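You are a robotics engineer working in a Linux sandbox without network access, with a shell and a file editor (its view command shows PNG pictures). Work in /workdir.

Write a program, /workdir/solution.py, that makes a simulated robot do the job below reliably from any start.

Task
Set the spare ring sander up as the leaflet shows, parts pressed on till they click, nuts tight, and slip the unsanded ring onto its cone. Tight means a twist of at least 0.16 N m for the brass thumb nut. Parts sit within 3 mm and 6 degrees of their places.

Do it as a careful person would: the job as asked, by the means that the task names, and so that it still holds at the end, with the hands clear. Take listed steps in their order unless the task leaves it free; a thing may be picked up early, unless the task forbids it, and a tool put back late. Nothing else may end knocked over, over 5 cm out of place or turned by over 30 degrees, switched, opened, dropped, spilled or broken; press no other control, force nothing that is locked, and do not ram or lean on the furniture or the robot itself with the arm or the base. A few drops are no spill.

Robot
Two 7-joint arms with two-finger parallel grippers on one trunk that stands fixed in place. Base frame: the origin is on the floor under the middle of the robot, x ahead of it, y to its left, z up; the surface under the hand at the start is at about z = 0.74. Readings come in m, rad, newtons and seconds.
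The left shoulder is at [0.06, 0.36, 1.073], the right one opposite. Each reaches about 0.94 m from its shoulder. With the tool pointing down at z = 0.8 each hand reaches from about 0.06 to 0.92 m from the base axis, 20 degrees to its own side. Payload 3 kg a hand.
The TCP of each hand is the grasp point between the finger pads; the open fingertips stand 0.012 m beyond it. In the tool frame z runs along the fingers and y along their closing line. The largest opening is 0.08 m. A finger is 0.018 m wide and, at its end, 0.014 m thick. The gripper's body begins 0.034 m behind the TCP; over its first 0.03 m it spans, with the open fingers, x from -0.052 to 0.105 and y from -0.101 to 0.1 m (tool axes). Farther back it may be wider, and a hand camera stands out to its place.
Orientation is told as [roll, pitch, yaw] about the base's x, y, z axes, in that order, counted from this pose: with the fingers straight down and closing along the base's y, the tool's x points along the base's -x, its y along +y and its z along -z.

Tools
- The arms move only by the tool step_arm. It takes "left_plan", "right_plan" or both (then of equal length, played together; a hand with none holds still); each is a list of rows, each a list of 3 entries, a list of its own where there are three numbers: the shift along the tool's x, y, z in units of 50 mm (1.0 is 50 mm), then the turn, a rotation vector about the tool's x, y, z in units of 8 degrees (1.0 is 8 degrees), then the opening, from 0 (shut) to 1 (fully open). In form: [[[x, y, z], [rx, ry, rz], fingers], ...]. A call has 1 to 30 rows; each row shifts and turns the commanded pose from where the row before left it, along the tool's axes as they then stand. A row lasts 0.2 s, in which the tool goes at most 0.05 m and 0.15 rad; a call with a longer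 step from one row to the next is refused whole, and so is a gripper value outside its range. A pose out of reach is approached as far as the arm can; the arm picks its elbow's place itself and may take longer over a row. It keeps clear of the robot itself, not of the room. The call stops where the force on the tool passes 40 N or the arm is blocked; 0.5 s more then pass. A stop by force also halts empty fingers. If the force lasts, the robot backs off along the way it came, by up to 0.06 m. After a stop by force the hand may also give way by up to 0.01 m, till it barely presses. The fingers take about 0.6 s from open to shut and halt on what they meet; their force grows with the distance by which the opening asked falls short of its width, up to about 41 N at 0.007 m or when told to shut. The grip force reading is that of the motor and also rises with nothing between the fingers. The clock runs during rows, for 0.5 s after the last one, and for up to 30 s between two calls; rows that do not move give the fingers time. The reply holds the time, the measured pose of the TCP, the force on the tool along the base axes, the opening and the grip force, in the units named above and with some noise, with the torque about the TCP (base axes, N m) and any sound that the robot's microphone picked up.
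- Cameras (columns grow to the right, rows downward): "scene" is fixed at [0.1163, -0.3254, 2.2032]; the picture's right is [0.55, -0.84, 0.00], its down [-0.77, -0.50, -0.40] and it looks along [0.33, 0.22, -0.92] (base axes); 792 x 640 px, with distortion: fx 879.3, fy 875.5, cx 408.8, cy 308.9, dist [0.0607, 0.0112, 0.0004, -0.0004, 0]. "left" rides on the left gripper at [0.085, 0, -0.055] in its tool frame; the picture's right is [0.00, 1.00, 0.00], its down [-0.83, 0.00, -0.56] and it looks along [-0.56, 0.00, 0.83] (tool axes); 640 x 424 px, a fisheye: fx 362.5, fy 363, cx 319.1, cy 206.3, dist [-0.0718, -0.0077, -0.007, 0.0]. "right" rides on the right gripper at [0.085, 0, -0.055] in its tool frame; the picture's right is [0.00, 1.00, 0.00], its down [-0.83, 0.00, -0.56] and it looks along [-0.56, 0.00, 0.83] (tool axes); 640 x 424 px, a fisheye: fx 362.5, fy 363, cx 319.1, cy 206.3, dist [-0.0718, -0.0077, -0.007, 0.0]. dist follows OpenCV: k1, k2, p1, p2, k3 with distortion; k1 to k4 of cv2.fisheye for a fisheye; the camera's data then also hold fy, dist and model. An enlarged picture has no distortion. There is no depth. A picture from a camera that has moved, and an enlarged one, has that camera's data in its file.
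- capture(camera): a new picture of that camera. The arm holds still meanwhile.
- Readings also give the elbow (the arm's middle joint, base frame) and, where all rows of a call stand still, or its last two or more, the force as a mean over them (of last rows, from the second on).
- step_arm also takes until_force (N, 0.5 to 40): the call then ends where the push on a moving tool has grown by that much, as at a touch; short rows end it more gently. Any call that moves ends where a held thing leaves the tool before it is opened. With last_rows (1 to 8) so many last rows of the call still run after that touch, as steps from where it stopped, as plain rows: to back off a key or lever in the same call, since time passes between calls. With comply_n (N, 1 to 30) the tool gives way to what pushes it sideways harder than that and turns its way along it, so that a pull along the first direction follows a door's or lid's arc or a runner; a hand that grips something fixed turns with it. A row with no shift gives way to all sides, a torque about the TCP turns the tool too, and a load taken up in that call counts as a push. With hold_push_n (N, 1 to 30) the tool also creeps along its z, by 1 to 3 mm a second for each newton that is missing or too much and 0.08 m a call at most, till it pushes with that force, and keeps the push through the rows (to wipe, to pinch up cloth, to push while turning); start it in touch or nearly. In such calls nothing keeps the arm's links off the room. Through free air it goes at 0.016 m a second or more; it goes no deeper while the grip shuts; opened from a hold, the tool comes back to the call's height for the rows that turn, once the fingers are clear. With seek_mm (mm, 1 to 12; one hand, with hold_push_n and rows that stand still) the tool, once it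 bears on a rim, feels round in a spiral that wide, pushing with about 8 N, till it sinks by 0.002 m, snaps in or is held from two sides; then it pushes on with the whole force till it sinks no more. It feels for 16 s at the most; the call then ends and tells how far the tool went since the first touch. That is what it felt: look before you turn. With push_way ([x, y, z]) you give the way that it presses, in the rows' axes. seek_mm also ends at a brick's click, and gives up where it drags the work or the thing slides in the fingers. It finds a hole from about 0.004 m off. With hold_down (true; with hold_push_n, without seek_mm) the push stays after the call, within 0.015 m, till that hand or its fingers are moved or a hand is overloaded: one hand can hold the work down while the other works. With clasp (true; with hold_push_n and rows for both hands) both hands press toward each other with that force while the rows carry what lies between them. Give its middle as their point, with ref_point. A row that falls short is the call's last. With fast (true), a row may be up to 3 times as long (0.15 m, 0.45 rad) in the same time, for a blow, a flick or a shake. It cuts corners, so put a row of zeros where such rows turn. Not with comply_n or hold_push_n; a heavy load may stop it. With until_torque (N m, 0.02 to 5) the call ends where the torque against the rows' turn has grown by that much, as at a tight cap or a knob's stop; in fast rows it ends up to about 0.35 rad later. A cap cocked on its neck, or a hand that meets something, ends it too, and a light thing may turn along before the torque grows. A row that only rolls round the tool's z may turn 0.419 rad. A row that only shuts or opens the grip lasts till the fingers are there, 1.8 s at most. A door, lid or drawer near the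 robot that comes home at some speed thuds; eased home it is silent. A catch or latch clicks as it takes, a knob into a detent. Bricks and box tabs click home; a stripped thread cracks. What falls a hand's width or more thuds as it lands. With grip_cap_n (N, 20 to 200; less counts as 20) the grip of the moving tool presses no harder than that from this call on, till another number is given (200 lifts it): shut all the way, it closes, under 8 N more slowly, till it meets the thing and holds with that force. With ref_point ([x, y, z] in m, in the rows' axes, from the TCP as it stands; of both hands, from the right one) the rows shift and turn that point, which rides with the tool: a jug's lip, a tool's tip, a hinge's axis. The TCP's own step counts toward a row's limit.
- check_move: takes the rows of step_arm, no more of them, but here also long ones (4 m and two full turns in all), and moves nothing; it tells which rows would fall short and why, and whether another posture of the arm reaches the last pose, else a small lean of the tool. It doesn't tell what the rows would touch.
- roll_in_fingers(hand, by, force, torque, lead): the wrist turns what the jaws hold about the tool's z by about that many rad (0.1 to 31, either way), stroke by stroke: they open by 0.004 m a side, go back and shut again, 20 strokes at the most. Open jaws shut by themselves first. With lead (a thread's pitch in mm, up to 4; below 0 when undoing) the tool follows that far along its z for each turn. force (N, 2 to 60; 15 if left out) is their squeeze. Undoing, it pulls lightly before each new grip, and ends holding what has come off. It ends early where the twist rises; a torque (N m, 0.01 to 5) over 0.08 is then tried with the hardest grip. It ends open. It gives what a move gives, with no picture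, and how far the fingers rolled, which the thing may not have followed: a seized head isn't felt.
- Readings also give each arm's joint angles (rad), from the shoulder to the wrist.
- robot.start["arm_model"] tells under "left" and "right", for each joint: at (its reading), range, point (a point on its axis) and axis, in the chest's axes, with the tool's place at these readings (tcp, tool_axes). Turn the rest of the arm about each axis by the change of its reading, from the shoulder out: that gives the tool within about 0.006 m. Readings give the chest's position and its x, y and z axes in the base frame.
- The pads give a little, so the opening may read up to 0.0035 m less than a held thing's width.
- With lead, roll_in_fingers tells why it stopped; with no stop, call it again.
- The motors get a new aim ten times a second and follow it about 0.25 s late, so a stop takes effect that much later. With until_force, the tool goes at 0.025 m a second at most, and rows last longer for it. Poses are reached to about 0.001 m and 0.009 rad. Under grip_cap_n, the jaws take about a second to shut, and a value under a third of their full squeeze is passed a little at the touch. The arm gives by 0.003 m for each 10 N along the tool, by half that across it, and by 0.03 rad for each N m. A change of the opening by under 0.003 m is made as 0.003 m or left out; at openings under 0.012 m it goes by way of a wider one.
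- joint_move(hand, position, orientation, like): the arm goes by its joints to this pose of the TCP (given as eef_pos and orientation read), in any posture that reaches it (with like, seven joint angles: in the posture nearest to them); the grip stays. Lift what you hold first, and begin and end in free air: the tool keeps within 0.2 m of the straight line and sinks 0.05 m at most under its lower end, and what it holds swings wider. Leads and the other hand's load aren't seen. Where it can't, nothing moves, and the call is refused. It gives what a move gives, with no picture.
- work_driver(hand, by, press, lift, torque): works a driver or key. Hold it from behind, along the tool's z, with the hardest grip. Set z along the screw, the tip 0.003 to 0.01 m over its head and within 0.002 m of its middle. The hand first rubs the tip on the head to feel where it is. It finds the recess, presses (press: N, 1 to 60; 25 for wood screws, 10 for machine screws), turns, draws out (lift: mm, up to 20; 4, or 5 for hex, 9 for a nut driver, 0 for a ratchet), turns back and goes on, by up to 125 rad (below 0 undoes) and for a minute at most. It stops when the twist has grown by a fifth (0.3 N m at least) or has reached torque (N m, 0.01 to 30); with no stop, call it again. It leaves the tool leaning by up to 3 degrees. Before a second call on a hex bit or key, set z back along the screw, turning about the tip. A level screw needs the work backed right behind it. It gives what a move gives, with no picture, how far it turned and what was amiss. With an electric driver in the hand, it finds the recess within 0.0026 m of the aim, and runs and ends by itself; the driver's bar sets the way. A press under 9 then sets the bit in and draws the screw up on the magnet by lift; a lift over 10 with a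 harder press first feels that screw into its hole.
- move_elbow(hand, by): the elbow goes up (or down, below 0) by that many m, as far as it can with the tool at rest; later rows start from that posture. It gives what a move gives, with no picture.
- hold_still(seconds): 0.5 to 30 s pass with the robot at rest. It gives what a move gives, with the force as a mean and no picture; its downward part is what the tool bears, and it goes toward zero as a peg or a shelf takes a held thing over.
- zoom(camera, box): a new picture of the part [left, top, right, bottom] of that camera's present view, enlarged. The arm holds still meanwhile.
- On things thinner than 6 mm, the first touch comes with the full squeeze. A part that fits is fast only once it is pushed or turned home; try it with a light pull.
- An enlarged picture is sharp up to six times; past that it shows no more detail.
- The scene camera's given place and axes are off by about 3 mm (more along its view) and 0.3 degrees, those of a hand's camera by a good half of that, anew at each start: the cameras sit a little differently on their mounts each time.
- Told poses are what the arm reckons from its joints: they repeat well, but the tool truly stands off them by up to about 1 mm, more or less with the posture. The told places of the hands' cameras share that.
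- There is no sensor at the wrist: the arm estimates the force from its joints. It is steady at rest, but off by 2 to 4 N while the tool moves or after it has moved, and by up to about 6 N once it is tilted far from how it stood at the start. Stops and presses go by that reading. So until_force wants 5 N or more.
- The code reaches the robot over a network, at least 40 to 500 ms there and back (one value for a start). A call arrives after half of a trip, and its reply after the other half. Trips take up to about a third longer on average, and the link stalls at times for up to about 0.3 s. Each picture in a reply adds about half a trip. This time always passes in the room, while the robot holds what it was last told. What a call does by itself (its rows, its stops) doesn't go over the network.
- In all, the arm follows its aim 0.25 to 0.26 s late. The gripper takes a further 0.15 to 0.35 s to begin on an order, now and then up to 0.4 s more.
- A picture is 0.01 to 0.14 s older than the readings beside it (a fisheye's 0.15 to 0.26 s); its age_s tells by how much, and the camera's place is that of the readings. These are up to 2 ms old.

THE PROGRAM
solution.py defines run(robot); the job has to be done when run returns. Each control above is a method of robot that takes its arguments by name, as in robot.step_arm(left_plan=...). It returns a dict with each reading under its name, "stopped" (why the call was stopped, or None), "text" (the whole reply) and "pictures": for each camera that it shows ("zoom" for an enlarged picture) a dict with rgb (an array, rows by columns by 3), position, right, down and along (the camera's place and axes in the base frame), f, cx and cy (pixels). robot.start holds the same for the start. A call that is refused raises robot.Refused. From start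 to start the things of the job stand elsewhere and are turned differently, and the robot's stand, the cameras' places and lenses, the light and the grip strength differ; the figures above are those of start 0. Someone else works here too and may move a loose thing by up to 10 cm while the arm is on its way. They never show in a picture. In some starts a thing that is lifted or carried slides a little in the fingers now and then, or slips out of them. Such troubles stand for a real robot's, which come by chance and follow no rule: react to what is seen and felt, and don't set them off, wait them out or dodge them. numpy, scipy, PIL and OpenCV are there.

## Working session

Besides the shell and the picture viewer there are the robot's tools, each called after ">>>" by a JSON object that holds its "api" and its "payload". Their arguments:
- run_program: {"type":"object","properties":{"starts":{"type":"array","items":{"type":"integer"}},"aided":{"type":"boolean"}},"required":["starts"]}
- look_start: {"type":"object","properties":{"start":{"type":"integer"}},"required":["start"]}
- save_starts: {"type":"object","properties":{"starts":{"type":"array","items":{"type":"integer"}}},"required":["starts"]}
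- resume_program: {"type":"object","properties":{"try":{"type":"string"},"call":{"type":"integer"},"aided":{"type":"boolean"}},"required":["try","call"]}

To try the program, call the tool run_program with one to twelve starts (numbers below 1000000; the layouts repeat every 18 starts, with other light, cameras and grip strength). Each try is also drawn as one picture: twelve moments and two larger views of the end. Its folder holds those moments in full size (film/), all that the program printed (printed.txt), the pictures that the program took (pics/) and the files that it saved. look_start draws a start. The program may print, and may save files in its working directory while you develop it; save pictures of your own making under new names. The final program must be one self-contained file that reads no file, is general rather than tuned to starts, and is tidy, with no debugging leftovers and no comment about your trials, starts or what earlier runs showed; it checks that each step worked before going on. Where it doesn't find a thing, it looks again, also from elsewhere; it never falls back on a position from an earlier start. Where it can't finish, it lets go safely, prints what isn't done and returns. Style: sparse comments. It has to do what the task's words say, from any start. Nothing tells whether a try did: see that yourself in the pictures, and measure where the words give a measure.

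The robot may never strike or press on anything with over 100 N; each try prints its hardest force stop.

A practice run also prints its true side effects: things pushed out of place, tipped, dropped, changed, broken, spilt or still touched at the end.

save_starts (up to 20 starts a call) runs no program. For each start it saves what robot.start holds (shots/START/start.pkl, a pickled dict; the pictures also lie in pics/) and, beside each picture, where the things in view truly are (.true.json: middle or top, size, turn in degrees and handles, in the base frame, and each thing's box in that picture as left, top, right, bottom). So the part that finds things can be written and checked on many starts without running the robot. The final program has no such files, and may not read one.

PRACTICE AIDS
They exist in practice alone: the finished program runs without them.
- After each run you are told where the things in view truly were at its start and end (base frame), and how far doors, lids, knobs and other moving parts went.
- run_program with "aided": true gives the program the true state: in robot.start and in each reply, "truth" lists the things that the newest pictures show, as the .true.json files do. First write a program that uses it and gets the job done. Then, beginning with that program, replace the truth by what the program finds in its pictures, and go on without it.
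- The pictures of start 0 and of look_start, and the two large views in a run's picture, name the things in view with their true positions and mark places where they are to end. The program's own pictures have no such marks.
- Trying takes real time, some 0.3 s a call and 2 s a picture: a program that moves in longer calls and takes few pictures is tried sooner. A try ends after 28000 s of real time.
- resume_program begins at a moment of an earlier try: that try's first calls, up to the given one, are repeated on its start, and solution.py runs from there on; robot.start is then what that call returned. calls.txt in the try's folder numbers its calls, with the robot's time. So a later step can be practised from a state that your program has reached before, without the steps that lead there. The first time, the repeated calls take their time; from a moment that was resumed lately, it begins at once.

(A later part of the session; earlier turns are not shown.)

View /workdir/start0/pics/000_scene.png

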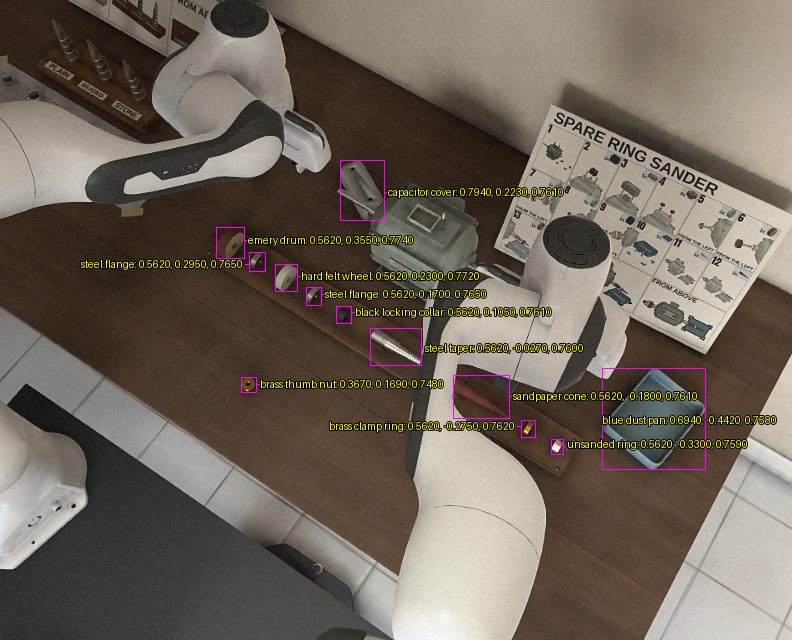

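```bash
cd /workdir && cat dev/t11.py dev/mock.py dev/sec.py dev/show.py dev/sol.py; ls runs | tail -20; ls runs/013_start6
```

```text
from tool import *
import sol
NAMES={'black capacitor':CAPACITOR,'capacitor cover':COVER,'brass thumb nut':NUT,'blue dust pan':PAN}
class FA:
    def __init__(s,side): s.side=side; s.name='LR'[side<0]; s.pose=pose((.33,.56*side,1.12),DOWN); s.load=None; s.gap=s.opening=.08
def alltruth(n):
    out=[]
    for cam in ('scene','left','right'):
        for t in json.load(open(f'/workdir/shots/{n}/pics/000_{cam}.true.json'))['things']:
            if not any(t['name']==o['name'] and length(np.subtract(t['centre'],o['centre']))<.005 for o in out): out.append(t)
    if n==2: out.append(dict(name='black capacitor',centre=[.879,.148,.753],yaw=YAW2))
    if n==17: out.append(dict(name='brass thumb nut',centre=[.804,.103,.748],yaw=0))
    return out
YAW2=175.4
LEAF={0:(.11,-.3),1:(.11,-.26),2:(.115,-.25),3:(.085,-.33),4:(.087,-.363),5:(.085,-.26),6:(.1,-.37),7:(.1,-.37),8:(.11,-.28),9:(.066,-.374),10:(.09,-.25),11:(.07,-.33),12:(.1,-.35),13:(.09,-.33),14:(.085,-.376),15:(.09,-.27),16:(.1,-.33),17:(.08,-.38)}
def world(n):
    b=Bench(); b.motor=Fof(n); b.leaflets=[b.motor@pose((*LEAF[n],0))]; ts=alltruth(n)
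    for p in b.parts:
        if p.seat.pocket is not None: p.frame=b.motor@p.seat.pocket
        else:
            t=next((t for t in ts if NAMES.get(t['name']) is p.kind),None)
            if t is None: continue
            ts.remove(t); R=turn(Z*(t['yaw']+90)*DEG)
            if p.kind is CAPACITOR: R=turn(Z*(t['yaw']-90)*DEG)@turn(Y*np.pi/2)
            p.frame=pose(t['centre'],R)
    return b
def desc(h):
    lean=swing(-Z,h[:3,2]); yaw=turn_of(turn(-lean)@h[:3,:3]@DOWN)[2]
    t=h[:3,:3].T@lean
    return f'{yaw/DEG:.0f}/{t[1]/DEG:.0f}'+(f'/{t[0]/DEG:.0f}' if abs(t[0])>.02 else '')
if __name__=='__main__':
  for n in map(int,sys.argv[1:]):
    b=world(n); arms=[FA(1),FA(-1)]; out=[]; T0=time.time()
    for p in b.parts:
        if p.frame is None: out.append(p.kind.name+' unknown'); p.frame=b.motor@p.seat.frame; continue
        if os.environ.get('LOOSE') and p.seat.pocket is not None: p.frame=b.motor@p.seat.frame; continue
        s=p.kind.name.split()[-1]+':'; t0=time.time()
        try:
            for k in range(4):
                m=plan(b,arms,p); a=m.arm; arms.sort(key=lambda x:x is not a)
                s+=f' {a.name}{desc(m.source[0])}>{desc(m.target[0])}'+('' if m.seated else f'@{(m.frame-b.motor)[:2,3]*100}'.replace(' ',''))+f'({m.cost:.1f})'
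                a.gap=a.opening=m.width+SPARE; b.route(a,m.source[-1]); a.pose=m.source[-1]; a.load=p; a.grip=m.grip; a.opening=m.width; p.frame=None
                b.route(a,shifted(m.target[0],p.seat.way*(p.seat.depth+.014)+p.seat.aside) if m.seated else m.target[-1])
                a.load=None; a.pose=m.target[-1]; p.frame=m.frame if m.seated else p.kind.lying(m.frame,.74)
                if m.seated: break
        except Trouble as e: s+=f' TROUBLE {e}'; p.frame=b.motor@p.seat.frame; arms[0].load=None; arms[0].pose=pose((.33,.56*arms[0].side,1.12),DOWN)
        if p.kind is NUT: p.frame=shifted(p.frame,-Z*.006)
        out.append(s+(f' [{time.time()-t0:.0f}s]' if time.time()-t0>4 else ''))
    print(n,f'{time.time()-T0:.0f}s',' | '.join(out),flush=True)
"""kinematic smoke test: no physics, no pictures"""
from t11 import *
import sol
class Mock:
    class Refused(Exception): pass
    def __init__(s,n):
        s.p={'left':pose((.63,.25,1.08),DOWN),'right':pose((.56,-.24,1.12),DOWN)}; s.op={'left':.08,'right':.08}; s.t=0; s.calls=0; s.pics=0; s.rolls=0
        s.lens=json.load(open('/workdir/start0/pics/000_left.json'))
        s.start=s.reply(); s.start['pictures']={k:s.pic(k) for k in s.p}
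    def pic(s,k):
        c=s.p[k]@CAMERA; return dict(s.lens,rgb=np.full((424,640,3),90,np.uint8),position=c[:3,3],right=c[:3,0],down=c[:3,1],along=c[:3,2])
    def reply(s,stopped=None,text=''):
        r=dict(time_s=s.t,stopped=stopped,text=text); s.calls+=1
        for k,p in s.p.items():
            r.update({k+'_eef_pos':p[:3,3].copy(),k+'_orientation':Rotation.from_matrix(p[:3,:3]@DOWN).as_euler('xyz'),k+'_opening':s.op[k],k+'_ft_force':[0.,0,0],k+'_joint angles':[0.]*7,k+'_elbow':np.zeros(3)})
        return r
    def step_arm(s,left_plan=None,right_plan=None,**o):
        k,rows=('left',left_plan) if left_plan else ('right',right_plan); json.dumps([rows,o]); assert 0<len(rows)<=30
        for d,w,g in rows:
            assert length(d)<=1 and length(w)*8*DEG<=.15 and 0<=g<=1
            s.p[k]=s.p[k]@pose(np.array(d)*.05,turn(np.array(w)*8*DEG)); s.t+=.2
            if g*.08>s.op[k] or not s.held(k): s.op[k]=g*.08 if g or 'grip_cap_n' not in o else s.op[k]-SPARE
        s.t+=.7
        return s.reply(text='heard: snap' if o.get('until_force',0)>=25 else '')
    def held(s,k): return any(a.name==k and a.load for a in s.job.arms)
    def capture(s,camera): s.pics+=1; return dict(pictures={camera:s.pic(camera)})
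    def zoom(s,camera,box): s.pics+=1; json.dumps(box); return dict(pictures={'zoom':s.pic(camera)})
    def roll_in_fingers(s,hand,**o): s.rolls+=1; s.t+=55; return s.reply('the twist rose to the torque' if s.rolls%3==0 else None)
def go(n):
    os.chdir('/tmp'); 
    for f in ('log.txt','calls.log'): open(f,'w')
    w=world(n); r=Mock(n); job=r.job=Job(r); t0=time.time()
    def loc(p,sh,f,sig,*a,**k):
        if sh is NUT.shapes and abs(f[2,3]-.954)<1e-4: f=shifted(f,-Z*.002)
        return f,.8
    sol.locate=loc; Arm.calibrate=lambda s:None
    def fm(): job.bench.motor,job.bench.leaflets=w.motor,list(w.leaflets); return True
    job.find_motor=fm
    job.candidates=lambda part,*a:[(.8,w.parts[job.bench.parts.index(part)].frame)]
    job.survey()
    for p in job.bench.parts: job.mount(p)
    job.finish(); print(n,'done',[int(p.done) for p in job.bench.parts],'sim',round(r.t),'calls',r.calls,'pics',r.pics,'cpu',round(time.time()-t0))
if __name__=='__main__':
    for n in sys.argv[1:]: go(int(n))
"""sec.py RUNPREFIX 'part name' starts... : the log while that part was mounted"""
import sys,re,glob
pre,name,*ns=sys.argv[1:]
for n in ns:
    print('-----',n); on=False; last=None
    for l in open(f'/workdir/runs/{pre}_start{n}/log.txt'):
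        m=re.match(r'\d+ == (?:carry|mount) (.*?)( left| right|$)',l)
        if m: on=m.group(1)==name
        if on:
            l=l.rstrip().replace('approach left','ap').replace(' share','').replace('true-est','T').replace(' moved',' m').replace('0.00','0').replace('fit '+name,'fit')
            l=re.sub(r'(\d\.\d)\d(?=[\] ])',lambda m:m.group(1),l) if not l.split()[1]=='fit' else re.sub(r'(?<=[\[ ])(-?\d+\.\d)\d(?=\]| -?[\d.]+[\] ])',r'\1',l)
            print(l[:150])
"""show.py run pic[:k] ... -> overlay of logged fits"""
from tool import *
import sol
def fits(run): return [json.loads(l) for l in open(f'/workdir/runs/{run}/fits.jsonl')]
def shapes_of(name): return next((k.shapes for k in NAMES if k.name==name),None) or getattr(sol,name)
def picture(run,f,j=0):
    n=f['pics'][j]; path=pic_path(run,n)
    p=load(path); p.frame=np.array(f['cams'][j]); p.hand=p.told@inverse(CAMERA); h=[np.array(x) for x in f['hiders'][j]]
    p.hiders=[(s,T) for (s,_),T in zip(hand_solids(np.eye(4),0),h)]; p.number=n
    return p
def pic_path(run,n):
    nums=[int(l.split()[1]) for l in open(f'/workdir/runs/{run}/calls.log') if l.split()[2:3]==['picture']]
    files=sorted(glob.glob(f'/workdir/runs/{run}/pics/*.png'),key=lambda f:int(os.path.basename(f).split('_')[0]))[3:]
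    return files[nums.index(n)][:-4]
if __name__=='__main__':
    ims=[]; size=int(os.environ.get('S',640))
    for a in sys.argv[1:]:
        if '_start' in a: run=a; F=fits(run); continue
        n,*k=a.split(':'); fs=[f for f in F if int(n) in f['pics']]; f=fs[int(k[0])] if k else max(fs,key=lambda f:f['share'])
        p=picture(run,f,f['pics'].index(int(n))); im=draw(p,[(shapes_of(f['name']),np.array(f['frame']))],step=float(os.environ.get('STEP',.0008)))
        if size!=640: im=cv2.resize(im,(size,size*im.shape[0]//im.shape[1]),interpolation=cv2.INTER_AREA)
        ims.append(im)
    sheet(ims,int(os.environ.get('C',2)))
"""Sets the spare ring sander up as its leaflet shows and slips the unsanded ring onto the cone."""
import itertools

import cv2
import numpy as np
from scipy.spatial.transform import Rotation

MM = 0.001
DEG = np.pi / 180
X, Y, Z = np.eye(3)
DOWN = np.diag([-1.0, 1.0, -1.0])
RANDOM = np.random.default_rng(0)


# ---------------------------------------------------------------- poses

def turn(vector):
    return Rotation.from_rotvec(np.array(vector, float)).as_matrix()


def turn_of(matrix):
    return Rotation.from_matrix(np.array(matrix[..., :3, :3])).as_rotvec()


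def pose(point=(0, 0, 0), axes=np.eye(3)):
    point, axes = np.asarray(point, float), np.asarray(axes, float)
    out = np.zeros(np.broadcast_shapes(point.shape[:-1], axes.shape[:-2]) + (4, 4))
    out[..., :3, :3], out[..., :3, 3], out[..., 3, 3] = axes, point, 1
    return out


def shifted(frame, by):
    return pose(by) @ frame


def nudge(six):
    return pose(six[:3], turn(six[3:6]))


def apply(frame, points):
    return points @ np.swapaxes(frame[..., :3, :3], -1, -2) + frame[..., None, :3, 3]


def unit(vector):
    return vector / (np.linalg.norm(vector, axis=-1, keepdims=True) + 1e-12)


def swing(start, end):
    """The shortest rotation vector that takes one direction to another."""
    axis = np.cross(start, end)
    return unit(axis) * np.arctan2(np.linalg.norm(axis, axis=-1), (start * end).sum(-1))[..., None]


inverse = np.linalg.inv
length = np.linalg.norm


# ---------------------------------------------------------------- shapes

class Shape:
    """A profile of (radius, height) corners, anticlockwise, swept round a core rectangle; all in mm.

    With no core it is a turned part. A corner's third number rounds it or, below 0, bevels it."""

    def __init__(self, corners, core=(0, 0), at=(0, 0, 0), axes=np.eye(3), seen=True):
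        profile, self.sharp = [], []
        for k, (*corner, ease) in enumerate((*corner, 0)[:3] for corner in corners):
            back, on = (unit(np.subtract(corners[j][:2], corner)) for j in (k - 1, (k + 1) % len(corners)))
            for angle in np.linspace(0, np.pi / 2, 5 if ease > 0 else 2 if ease else 1):
                profile.append(corner + abs(ease) * (back * (1 - np.sin(angle)) + on * (1 - np.cos(angle))))
                self.sharp.append(ease <= 0)
        self.profile, self.core = np.array(profile) * MM, np.array(core) * MM
        self.frame, self.seen = pose(np.array(at) * MM, axes), seen
        self.inner = self.profile[:, 0] <= -self.core.min()
        radius, (low, high) = self.profile[:, 0].max(), np.sort(self.profile[:, 1])[[0, -1]]
        middle = apply(self.frame, np.array([[0, 0, (low + high) / 2]]))[0]
        half = np.abs(axes) @ np.r_[self.core + radius, (high - low) / 2]
        self.low, self.high = middle - half, middle + half

    def distance(self, points):
        local = (points - self.frame[:3, 3]) @ self.frame[:3, :3]
        off = np.abs(local[..., :2]) - self.core
        radius = np.hypot(*np.moveaxis(np.maximum(off, 0), -1, 0)) + np.minimum(off.max(-1), 0)
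        height = local[..., 2]
        nearest, inside = np.full(height.shape, np.inf), np.zeros(height.shape, bool)
        for k, (r, h) in enumerate(self.profile):
            if self.inner[k] and self.inner[k - 1]:
                continue
            dr, dh = self.profile[k - 1] - (r, h)
            a, b = radius - r, height - h
            along = np.clip((a * dr + b * dh) / (dr * dr + dh * dh), 0, 1)
            nearest = np.minimum(nearest, (a - along * dr) ** 2 + (b - along * dh) ** 2)
            if dh:
                inside ^= ((b >= 0) != (b >= dh)) & (a < b * dr / dh)
        return np.where(inside, -1, 1) * np.sqrt(nearest)

    def outline(self, radius, step):
        """Points of the core's rim and their outward normals, about `step` apart at that radius."""
        bases, normals = [], []
        corners = self.core * [(1, 1), (-1, 1), (-1, -1), (1, -1)]
        for k in range(4):
            count = int(np.ceil(max(radius, 0) * np.pi / 2 / step))
            angle = (k + (np.arange(count) + 0.5) / max(count, 1)) * np.pi / 2
            side = corners[(k + 1) % 4] - corners[k]
            share = (np.arange(n := int(np.ceil(length(side) / step))) + 0.5) / max(n, 1)
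            angle = np.r_[angle, np.full(n, (k + 1) * np.pi / 2)]
            bases.append(corners[k] + np.r_[np.zeros(count), share][:, None] * side)
            normals.append(np.c_[np.cos(angle), np.sin(angle)])
        return np.vstack(bases), np.vstack(normals)

    def skin(self, step):
        points = []
        for k in range(len(self.profile)):
            if not (self.inner[k] and self.inner[k - 1]):
                count = int(np.ceil(length(self.profile[k] - self.profile[k - 1]) / step))
                for radius, height in np.linspace(self.profile[k], self.profile[k - 1], count, endpoint=False):
                    if radius >= 0 and radius + self.core.max() > 0:
                        bases, normals = self.outline(radius, step)
                        points.append(np.c_[bases + radius * normals, np.full(len(bases), height)])
        return apply(self.frame, np.vstack(points))

    def edges(self, eye, step):
        """Points and tangents of the creases, and of the contours seen from `eye`."""
        eye = (eye - self.frame[:3, 3]) @ self.frame[:3, :3]

        def facing(k, bases, normals):
            (r0, h0), (r1, h1) = self.profile[k - 1], self.profile[k % len(self.profile)]
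            return (h1 - h0) * ((normals * (bases - eye[:2])).sum(1) + r0) - (r1 - r0) * (h0 - eye[2])

        found = []
        fine_bases, fine_normals = self.outline(0.02, 0.0012)
        for k in np.flatnonzero(~self.inner):
            (r0, h0), (r1, h1) = self.profile[k - 1], self.profile[k]
            bases, normals = self.outline(r1, step)
            keep = self.sharp[k] | (facing(k, bases, normals) * facing(k + 1, bases, normals) < 0)
            level = np.ones(keep.sum())
            found.append((np.c_[(bases + r1 * normals)[keep], h1 * level],
                          np.c_[normals[keep, ::-1] * (-1, 1), 0 * level]))
            if not self.inner[k - 1]:
                side = facing(k, fine_bases, fine_normals)
                for i in np.flatnonzero(side * np.roll(side, 1) < 0):
                    share = side[i] / (side[i] - side[i - 1])
                    normal = unit(fine_normals[i] + share * (fine_normals[i - 1] - fine_normals[i]))
                    found.append(line(np.r_[fine_bases[i] + r0 * normal, h0],
                                      np.r_[fine_bases[i] + r1 * normal, h1], step))
        points, tangents = (np.vstack(each) for each in zip(*found))
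        return apply(self.frame, points), tangents @ self.frame[:3, :3].T


class Lines:
    """Edges, as chains of points in mm, of something whose body is not modelled."""
    seen, low, high = True, np.full(3, np.inf), np.full(3, -np.inf)

    def __init__(self, *chains):
        self.chains = [np.array(chain, float) * MM for chain in chains]
< truncated lines 284-1330 >
...     return
        raise Trouble('it was not found')

    def lose(self, part, why):
        part.hint, part.frame, part.placed = part.frame[:3, 3], None, False
        raise Trouble(why)

    # ------------------------------------------------------------ handling

    def take(self, part, move):
        """Grips and lifts the part; gives False if it lies too differently for this move."""
        arm, kind = move.arm, part.kind
        arm.gap = move.width + SPARE
        self.go(arm, move.source[-1])
        picture = arm.zoom(part.points(), 10 * MM)
        frame, share = locate([picture], kind.shapes, part.frame, (3, 3, 0.7, 0, 0, 3), hiders=self.bench.solids(part))
        if share < SEEN:
            self.lose(part, 'it is not where it was')
        frame = label_upright(picture, frame) if kind is CAPACITOR else frame
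        shift, angle = apart(frame, part.frame)
        grip, above, hover = frame @ inverse(part.frame) @ move.source
        part.frame = frame
        if shift > 5 * MM or angle > 6 * DEG:
            return False
        arm.move([above], 0.03, rest=1)
        trouble = 'the fingers met something' if arm.approach(grip, 10, 3 * MM) > 1.5 * MM else None
        if not trouble:
            arm.set_gap(0, grip_cap_n=kind.squeeze)
            log('gripped', arm.opening / MM, 'for', move.width / MM)  #DEV
            if -3.5 * MM < arm.opening - move.width < 1.5 * MM:
                arm.load, arm.width, arm.grip, part.frame = part, move.width, move.grip, None
            else:
                trouble = 'the fingers did not close on it'
                arm.set_gap(move.width + SPARE)
        arm.move([above, hover], 0.02)
        if trouble:
            raise Trouble(trouble)
        return True

    def check_grip(self, arm):
        """Measures how the load sits in the fingers."""
        kind, frame = arm.load.kind, arm.pose @ inverse(arm.grip)
        picture = arm.zoom(apply(frame, kind.points))
        for wide in (1, 3):
            found, share = locate([picture], kind.shapes, frame, (2 * wide, 0.2, 2 * wide, 1, 3 * wide, 1),
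                                  picture.hand @ pose(Z * 6 * MM), self.bench.solids(), MM)
            if share > SEEN:
                arm.grip = inverse(found) @ picture.hand
                return True
        return False

    def let_go(self, arm, move):
        part, arm.load = arm.load, None
        part.frame = arm.pose @ inverse(arm.grip)
        arm.set_gap(arm.width + SPARE)
        arm.move(shifted(arm.aim, (move.target[1:] - move.target[0])[:, :3, 3]), 0.02, rest=1)

    def set_down(self, arm, move):
        part = arm.load
        self.go(arm, move.target[-1])
        self.check_grip(arm)
        arm.move([shifted(move.frame @ arm.grip, Z * 10 * MM)], 0.03, rest=1)
        arm.approach(shifted(move.frame @ arm.grip, -Z * 0.7 * MM), 6)
        self.let_go(arm, move)
        part.frame = part.kind.lying(part.frame, self.bench.level)

    def put_away(self, arm):
        """Lays down whatever the hand holds."""
        part, bench = arm.load, self.bench
        for place, rest in itertools.product(bench.free_spots(part, [arm.pose[:3, 3]]), part.kind.rests):
            frames, costs = part.kind.set_down(rest, place)
            put = Choices(bench, arm, part, frames, extra=costs, held=True)
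            move = pair_up(put, put)
            if move:
                return self.set_down(arm, move)
        raise Trouble('there is no place to lay it down')

    def insert(self, arm, move, site):
        part, seat, clicks = arm.load, arm.load.seat, arm.clicks
        frame, way = site @ inverse(self.bench.motor) @ move.frame, site[:3, :3] @ seat.way
        ready = way * (seat.depth + 14 * MM)

        def short():
            return (arm.pose - frame @ arm.grip)[:3, 3] @ way

        self.go(arm, shifted(frame @ arm.grip, ready + site[:3, :3] @ seat.aside))
        for _ in range(3):
            if not self.check_grip(arm):
                raise Trouble('it is not seen in the fingers')
            home = frame @ arm.grip
            arm.move(shifted(home, np.array([ready, way * (seat.depth + 4 * MM)])), 0.01, rest=1)
            if arm.approach(shifted(home, way * max(seat.depth - 5 * MM, -MM)), 8, MM) < 2.5 * MM and short() > 0:
                arm.approach(shifted(arm.aim, -way * (short() + 1.5 * MM)), 10, 2.5 * MM)
            if short() > 3.5 * MM:
                arm.feel(-way)
                log('felt', short() / MM, (arm.pose - home)[:3, 3] / MM)  #DEV
            if self.check_grip(arm) and short() < 3.5 * MM:
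                break
            arm.move([shifted(arm.aim, ready - way * short())], 4 * MM, rest=1)
        else:
            raise Trouble('it does not go on')
        log('in', short() / MM, 'clicks', arm.clicks - clicks)  #DEV
        if seat.clicks and arm.clicks == clicks:
            arm.approach(shifted(arm.aim, -way * (short() + 4 * MM)), min(18, part.kind.squeeze / 2), 0.8 * MM)
        part.placed, part.fast = True, arm.clicks > clicks
        self.let_go(arm, move)

    def carry(self, part):
        move = plan(self.bench, self.arms, part)
        arm = move.arm
        log('== carry', part.kind.name, arm.name, describe(move.source[0]), '>', describe(move.target[0]), move.seated, move.cost)  #DEV
        site = move.seated and self.site(arm, part.seat.site, move.target[0, :3, :3])
        if self.take(part, move):
            self.insert(arm, move, site) if move.seated else self.set_down(arm, move)

    # ------------------------------------------------------------ making fast

    def proud(self, part):
        """How far the part stands out of its seat."""
        arm, seat = self.arms[0], part.seat
        for look in range(3):
            if look:
                arm = self.view(part.points(), but=part, unlike=(arm.pose @ CAMERA)[:3, 3])
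            frame, share = locate([arm.zoom(part.points())], part.kind.shapes, part.frame, (0.7, 0.7, 2.5, 1, 1, 1),
                                  part.frame, self.bench.solids(part), MM)
            if share > SEEN:
                part.frame = frame
                return (inverse(self.bench.motor) @ frame - seat.frame)[:3, 3] @ seat.way
        return self.lose(part, 'it is not on its seat')

    def press(self, part):
        """Presses on the part's back with the fingers until it clicks or, if it has no click, stops."""
        seat, bench = part.seat, self.bench
        way, gap = bench.motor[:3, :3] @ seat.way, seat.fork * MM
        back = part.frame[:3, 3] + way * part.kind.points[:, 2].max()
        corners = np.array([(x, 7 * MM * (part.kind in (TAPER, CONE)), z) for x in (-9 * MM, 9 * MM) for z in (-2 * MM, 12 * MM)])
        hands = []
        for lean in sorted(itertools.product((0, 7, -7, 15, -15, 28, -28), repeat=2), key=length):
            for yaw in range(0, 360, 90):
                axes = bench.motor[:3, :3] @ turn(np.r_[lean, 0] * DEG) @ leaning(yaw * DEG, 0)
                ahead = corners @ axes.T @ -way
                if abs(axes[:, 1] @ way) < 0.08:
                    hands.append(pose(back - axes @ corners[ahead > ahead.max() - MM].mean(0), axes))
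        arm, (touch, ready) = bench.stance(self.arms, hands, gap, part, -way * 12 * MM)
        log('== press', arm.name, describe(touch))  #DEV
        arm.gap, clicks = gap, arm.clicks
        self.go(arm, ready)
        arm.move([shifted(touch, way * 4 * MM)], 0.01)
        for force in (20, 30, 38) if seat.clicks else (8,):
            arm.approach(shifted(touch, -way * (4 + 0.35 * force) * MM), force, 0.8 * MM)
            if arm.clicks > clicks:
                part.fast = True
                break
            arm.follow([shifted(touch, way * 2 * MM)], 4 * MM, rest=2)
        arm.move([ready, shifted(ready, Z * 0.04)], 0.01, rest=1)

    def tighten(self, part):
        """Runs the nut down its stud until it is tight."""
        bench = self.bench
        middle = np.r_[part.frame[:2, 3], bench.level + 222 * MM]
        for lean, arm in itertools.product(range(0, 14, 2), self.arms):
            out = unit((middle - (0.06, 0.36 * arm.side, 0)) * (1, 1, 0))
            hand = pose(middle, turn(np.cross(out, Z) * lean * DEG) @ leaning(np.arctan2(out[1], out[0]) - arm.side * 45 * DEG, 0))
            if posture(arm.side, shifted(hand, Z * 0.025))[2] > 0.25:
                break
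        else:
            raise Trouble('the hand cannot get at it')
        log('== tighten', arm.name, lean)  #DEV
        arm.gap = 24 * MM + SPARE
        self.go(arm, shifted(hand, Z * 0.025))
        for _ in range(5):
            arm.approach(hand, 8, 4 * MM)
            stopped = arm.read(self.robot.roll_in_fingers(hand=arm.name, by=16, torque=0.3, lead=1))
            arm.aim = arm.pose
            log('rolled', stopped, (arm.pose - hand)[:3, 3] / MM)  #DEV
            arm.set_gap(24 * MM + SPARE)
            if stopped:
                part.fast = 'torque' in stopped
                break
        arm.move([shifted(arm.aim, Z * 0.025)], 0.01, rest=1)
        part.frame[2, 3] = bench.level + 214 * MM

    def secure(self, part):
        """Checks the part on its seat and makes it fast; gives whether it is done."""
        seat, proud = part.seat, self.proud(part)
        log('proud', proud / MM, 'fast', part.fast)  #DEV
        if part.kind is NUT:
            if part.fast and proud < -4 * MM:
                return True
            self.tighten(part)
        elif proud < 2 * MM and (part.fast or not seat.clicks):
            return True
        elif seat.fork is None:
            part.placed = False
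        else:
            self.press(part)
        return False

    def mount(self, part):
        for _ in range(12):
            try:
                if self.arms[0].load:
                    self.put_away(self.arms[0])
                if part.frame is None:
                    self.find(part)
                if not part.placed:
                    self.carry(part)
                if part.placed and self.secure(part):
                    part.done = True
                    return
            except Trouble as trouble:
                log('TROUBLE', part.kind.name, trouble)  #DEV
                if hopeless(part, trouble): break  #DEV
                print(f'{part.kind.name}: {trouble}')
            except Exception:  #DEV
                log('CRASH', traceback.format_exc()); print('CRASH')  #DEV
                if hopeless(part, ''): break  #DEV
        if not KEEP_ON:  #DEV
            raise Trouble(f'the {part.kind.name} could not be fitted')

    def finish(self):
        for arm in self.arms:
            if arm.load:
                self.put_away(arm)
            self.park(arm)


def run(robot):
    job = Job(robot)
    try:
        job.survey()
        for part in job.bench.parts:
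            if skipped(part): continue  #DEV
            job.mount(part)
    except (Trouble, robot.Refused) as trouble:
        print('Stopped:', trouble)
    try:
        job.finish()
    except (Trouble, robot.Refused) as trouble:
        print('Could not clear the hands:', trouble)
    left = [part.kind.name for part in job.bench.parts if not part.done]
    print('Not done: ' + ', '.join(left) if left else 'The sander is set up and the ring is on its cone.')


import os, time, traceback  #DEV
KEEP_ON, SKIP, T0, STATE = True, (), time.time(), dict(t=0, truth=[], pic=0)  #DEV
NAMES = dict(zip((CAPACITOR, COVER, NUT, FLANGE, DRUM, FELT, COLLAR, PAN, TAPER, CONE, CLAMP, RING), ('black capacitor', 'capacitor cover', 'brass thumb nut', 'steel flange', 'emery drum', 'hard felt wheel', 'black locking collar', 'blue dust pan', 'steel taper', 'sandpaper cone', 'brass clamp ring', 'unsanded ring')))  #DEV
def text(x):  #DEV
    if isinstance(x, (list, tuple, np.ndarray)): return '[' + ' '.join(text(e) for e in x) + ']'  #DEV
    return (f'{x:.2f}' if abs(x) < 10 else f'{x:.1f}') if isinstance(x, (float, np.floating)) else str(x)  #DEV
def log(*words, to='log.txt'):  #DEV
    if STATE['t']: open(to, 'a').write(f"{STATE['t']:.0f} " + ' '.join(text(w) for w in words) + '\n')  #DEV
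def describe(h):  #DEV
    lean = swing(-Z, h[:3, 2]); yaw = turn_of(turn(-lean) @ h[:3, :3] @ DOWN)[2]; t = h[:3, :3].T @ lean  #DEV
    return f'{yaw/DEG:.0f}/{t[1]/DEG:.0f}' + (f'/{t[0]/DEG:.0f}' if abs(t[0]) > .02 else '')  #DEV
def trace(arm, reply):  #DEV
    STATE['t'], STATE['truth'] = reply['time_s'], reply.get('truth', STATE['truth'])  #DEV
    STATE['pic'] += STATE['t'] > 0  #DEV
    extra = [l for l in reply['text'].splitlines() if not l.startswith(('left_', 'right_', 'chest', 'time_s', 'stops so far', 'truth')) and 'until_force' not in l]  #DEV
    log(STATE['pic'], arm.name[0], arm.pose[:3, 3] / MM, describe(arm.pose), 'F', arm.force, 'op', arm.opening / MM, 'q', reply[arm.name + '_joint angles'], 'room', posture(arm.side, arm.pose)[2], 'elbow', (posture(arm.side, arm.pose)[1] - reply[arm.name + '_elbow']) / MM, 'W', round(time.time() - T0), extra, to='calls.log')  #DEV
    if any('heard' in l for l in extra): log('HEARD', [l for l in extra if 'heard' in l])  #DEV
    if reply.get('stopped') and 'as much as was asked' not in reply['stopped']: log('STOPPED', reply['stopped'][:150])  #DEV
def trace_picture(arm, reply, picture):  #DEV
    STATE['truth'] = reply.get('truth', []); STATE['pic'] += 1; picture.number = STATE['pic']  #DEV
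    log(STATE['pic'], 'picture', to='calls.log')  #DEV
def audit(pictures, shapes, frame, six, share, sigma):  #DEV
    if not STATE['t']: return  #DEV
    kind = next((k for k in NAMES if k.shapes is shapes), None)  #DEV
    name = kind.name if kind else next(k for k, v in globals().items() if v is shapes)  #DEV
    true = [np.array(t['centre']) - frame[:3, 3] for t in STATE['truth'] if kind and t['name'] == NAMES[kind]]  #DEV
    numbers = [p.number for p in pictures]  #DEV
    log('fit', name, numbers, 'share', share, 'moved', six[:3] / MM, six[3:] / DEG, *(('true-est', min(true, key=length) / MM) if true else ('at', frame[:3, 3] / MM, turn_of(frame)[2] / DEG)))  #DEV
    import json; open('fits.jsonl', 'a').write(json.dumps(dict(name=name, pics=numbers, share=share, sigma=list(map(float, sigma)), frame=frame.tolist(), cams=[p.frame.tolist() for p in pictures], hiders=[[f.tolist() for _, f in p.hiders] for p in pictures], true=(min(true, key=length) + frame[:3, 3]).tolist() if true else None)) + '\n')  #DEV
def hopeless(part, trouble):  #DEV
    part.troubles = getattr(part, 'troubles', 0) + 1  #DEV
    return KEEP_ON and ('no grip' in str(trouble) or 'not found' in str(trouble) or part.troubles >= 3)  #DEV
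def skipped(part):  #DEV
    return part.kind.name in SKIP  #DEV
010_start27
010_start28
010_start29
011_start0
011_start10
011_start7
012_start0
012_start7
013_start0
013_start1
013_start12
013_start13
013_start16
013_start17
013_start2
013_start3
013_start4
013_start5
013_start6
013_start7
calls.log
calls.txt
film
film.png
fits.jsonl
log.txt
pics
printed.txt
solution.py
```

```bash
cd /workdir && cat dev/tool.py | head -40; grep -v "^[0-9]* \(approach\|fit\|spots\|local\)" runs/013_start6/log.txt | cut -c1-160 | head -120
```

```text
import sys, json, glob, os, time, pickle
import numpy as np, cv2
np.set_printoptions(precision=2, suppress=True, linewidth=170)
def build(parts='abcdefghz'):
    return ''.join(open(f).read() for f in sorted(glob.glob('/workdir/src/?_*.py')) if os.path.basename(f)[0] in parts)
open('/workdir/dev/sol.py','w').write(build())
sys.path.insert(0,'/workdir/dev')
from sol import *
def load(path, eye=None):
    if '*' in path: path=sorted(glob.glob(path))[0][:-4]
    d=json.load(open(path+'.json')); d['rgb']=cv2.imread(path+'.png')[:,:,::-1].copy()
    p=Picture(d); p.name=path.split('/')[-1]
    if eye is not None: p.frame=p.told@nudge(np.array(eye))
    return p
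def draw(p, solids, im=None, col=(0,255,0), step=0.0008, hide=True):
    im=np.clip(p.rgb,0,255).astype(np.uint8).copy() if im is None else im
    for sh,T in solids:
        pts,_=Sight(p,sh,None,[s for s in solids if s[0] is not sh] if hide else [],step).edges(T,p.frame)
        for u in p.pixels(apply(T,pts)): im[int(round(u[1])),int(round(u[0]))]=col
    return im
def sheet(ims, cols, out='/tmp/m.png', scale=1):
    ims=[cv2.resize(i,None,fx=scale,fy=scale,interpolation=cv2.INTER_AREA) if scale!=1 else i for i in ims]
    h=max(i.shape[0] for i in ims)+3; w=max(i.shape[1] for i in ims)+3
    W=np.zeros((h*((len(ims)+cols-1)//cols),w*cols,3),np.uint8)
    for k,i in enumerate(ims): W[k//cols*h:k//cols*h+i.shape[0],k%cols*w:k%cols*w+i.shape[1]]=i
    cv2.imwrite(out,W[:,:,::-1])
def crop(p,im,c,r,size=480):
    u=p.pixels(np.array([c]))[0]; k=r*p.focal[0]/length(c-p.frame[:3,3])
    M=np.array([[size/2/k,0,size/2-u[0]*size/2/k],[0,size/2/k,size/2-u[1]*size/2/k]])
    return cv2.warpAffine(im,M,(size,size),flags=cv2.INTER_LINEAR)
EYE4=[0.0005,-0.0023,0.0007,0.0047,-0.0014,-0.0005]
def p4(n): return load(f'/workdir/runs/004_start0/pics/{n:03d}_zoom', EYE4 if n<56 else None)
def refine(make, dims, dsig, groups, iters=8, slacks=(0.6,0.4,0.3,0.2,0.15,0.12,0.1,0.1), step=1e-3):
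    """groups: list of dict(sigma, sights=lambda dims->[Sight]); shared dims"""
    dims=np.array(dims,float); d0=dims.copy(); dsig=np.array(dsig,float); nd=len(dims)
    for g in groups:
        g['sigma']=np.array(g['sigma'],float)
        if 'x' not in g: g['x'],g['q']=fit(g['sights'](dims),g['sigma'])
    for it in range(iters):
        sl=slacks[min(it,len(slacks)-1)]*MM
12 eye left [-0.70 1.80 1.30 2.00 0.10 0.90] 0.98
18 off [-1.67 15.3 -0.86] 0.27
23 off [-2.33 -0.95 1.01] 0.32
34 eye right [-0.10 1.70 2.50 2.50 -0.50 -3.20] 0.98
48 off [2.27 0.51 2.61] 0.31
53 == find dust pan
66 == find capacitor
82 off [0.32 -0.08 -1.87] 0.36
82 == find capacitor cover
88 == find thumb nut
94 == find thumb nut
99 == carry capacitor left -3/10 > -60/10 False 0.21
135 gripped 31.8 for 32.0
150 == carry capacitor left -150/50 > -150/-30 False 2.72
172 gripped 40.0 for 40.0
188 == carry capacitor left -60/30 > 90/30 True 1.29
221 == carry capacitor left -60/30 > 90/30 True 1.29
238 gripped 26.0 for 26.0
262 STOPPED stopped in row 3 (left hand): it sank and bears again, or is held from two sides; the commanded pose is now the measured one
262 felt 3.59 [-0.49 1.38 3.59]
277 STOPPED stopped in row 3 (left hand): it sank and bears again, or is held from two sides; the commanded pose is now the measured one
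277 felt 3.67 [-0.67 1.46 3.67]
277 in 3.25 clicks 0
285 proud 4.99 fast False
285 == press left -0/0
314 HEARD [heard: snap]
316 proud 1.24 fast True
316 == carry capacitor cover left -16/-30 > -90/-30 True 1.70
340 gripped 47.0 for 46.8
341 TROUBLE capacitor cover no free way for the hand
356 == carry capacitor cover left -90/-15 > -90/-15 True 0.24
365 gripped 47.0 for 46.8
384 in 0.97 clicks 0
389 proud 0.04 fast False
389 == carry thumb nut left 30/-0 > -150/-0 True 0.00
413 gripped 23.0 for 24.0
431 in -0.75 clicks 0
435 proud -0.48 fast False
435 == tighten left 0
508 rolled None [-0.70 0.40 -2.21]
576 rolled None [-0.60 -0.80 -3.31]
646 STOPPED the twist at the wrist rose to the torque asked for
646 rolled the twist at the wrist rose to the torque asked for [-1.50 0.00 -1.21]
650 proud -6.17 fast True
650 == carry thumb nut left -0/10 > -150/10 True 0.10
666 gripped 22.4 for 24.0
682 in -0.79 clicks 0
686 proud -0.64 fast False
686 == tighten left 4
759 rolled None [-0.06 0.12 -1.01]
828 rolled None [0.04 0.02 -3.01]
873 STOPPED the twist at the wrist rose to the torque asked for
873 rolled the twist at the wrist rose to the torque asked for [-1.16 0.12 1.69]
876 proud -6.28 fast True
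876 == carry flange left -90/-10 > -90/-10 True 0.90
899 gripped 32.6 for 33.9
916 in 0.43 clicks 0
921 proud 1.90 fast False
921 == carry emery drum left -90/-10 > -90/-10 True 0.09
932 gripped 52.2 for 53.8
948 in 0.48 clicks 0
952 proud 1.87 fast False
952 == carry felt wheel left -90/0 > -90/0 True 0.51
965 gripped 46.4 for 47.9
983 in 0.61 clicks 0
987 proud 2.06 fast False
987 == press left -90/0
1001 proud 2.08 fast False
1001 == press left -90/0
1015 proud 2.03 fast False
1015 == press left -90/0
1029 proud 1.91 fast False
1029 == carry flange left -90/0 > -90/0/15 True 2.38
1048 gripped 32.6 for 33.9
1063 STOPPED stopped in row 3 (left hand): it sank and bears again, or is held from two sides; the commanded pose is now the measured one
1063 felt 0.32 [-0.62 0.32 0.35]
1063 in 0.46 clicks 0
1067 proud 1.96 fast False
1067 == carry locking collar left -90/0 > -90/0 True 0.82
1080 gripped 24.6 for 25.9
1094 in 3.18 clicks 0
1102 proud 4.68 fast False
1102 == press left -90/0
1128 HEARD [heard: snap]
1131 proud 3.24 fast True
1131 == press left -90/0
1161 proud 3.55 fast True
1161 == press left -90/0
1192 proud 3.52 fast True
1192 == press left -90/0
1222 proud 3.20 fast True
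1222 == press left -90/0
1252 proud 3.21 fast True
1252 == press left -90/0
1282 proud 3.04 fast True
1282 == press left -90/0
1312 proud 3.40 fast True
1312 == press left -90/0
1343 proud 3.34 fast True
1343 == press left -90/0
1374 proud 3.21 fast True
1374 == press left -90/0
1404 proud 3.23 fast True
1404 == press left -90/0
1434 proud 3.08 fast True
1434 == press left -90/0
1464 == carry dust pan right 77/-0 > 90/-0 True 0.50
1486 gripped 3.00 for 2.80
1498 in 1.85 clicks 0
1503 proud -0.47 fast False
1503 == carry steel taper right 90/-15 > 90/-15 True 1.16
1523 gripped 21.8 for 21.7
1550 STOPPED stopped in row 3 (right hand): it sank and bears again, or is held from two sides; the commanded pose is now the measured one
1550 felt 6.31 [-0.23 -6.31 2.39]
1569 STOPPED stopped in row 3 (right hand): it sank and bears again, or is held from two sides; the commanded pose is now the measured one
1569 felt 6.47 [-0.94 -6.47 2.74]
1585 STOPPED stopped in row 3 (right hand): it sank and bears again, or is held from two sides; the commanded pose is now the measured one
1585 felt 19.9 [-1.00 -19.9 1.39]
1588 TROUBLE steel taper it does not go on
1604 == carry steel taper right -180/-15 > 90/-10 True 0.42
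```

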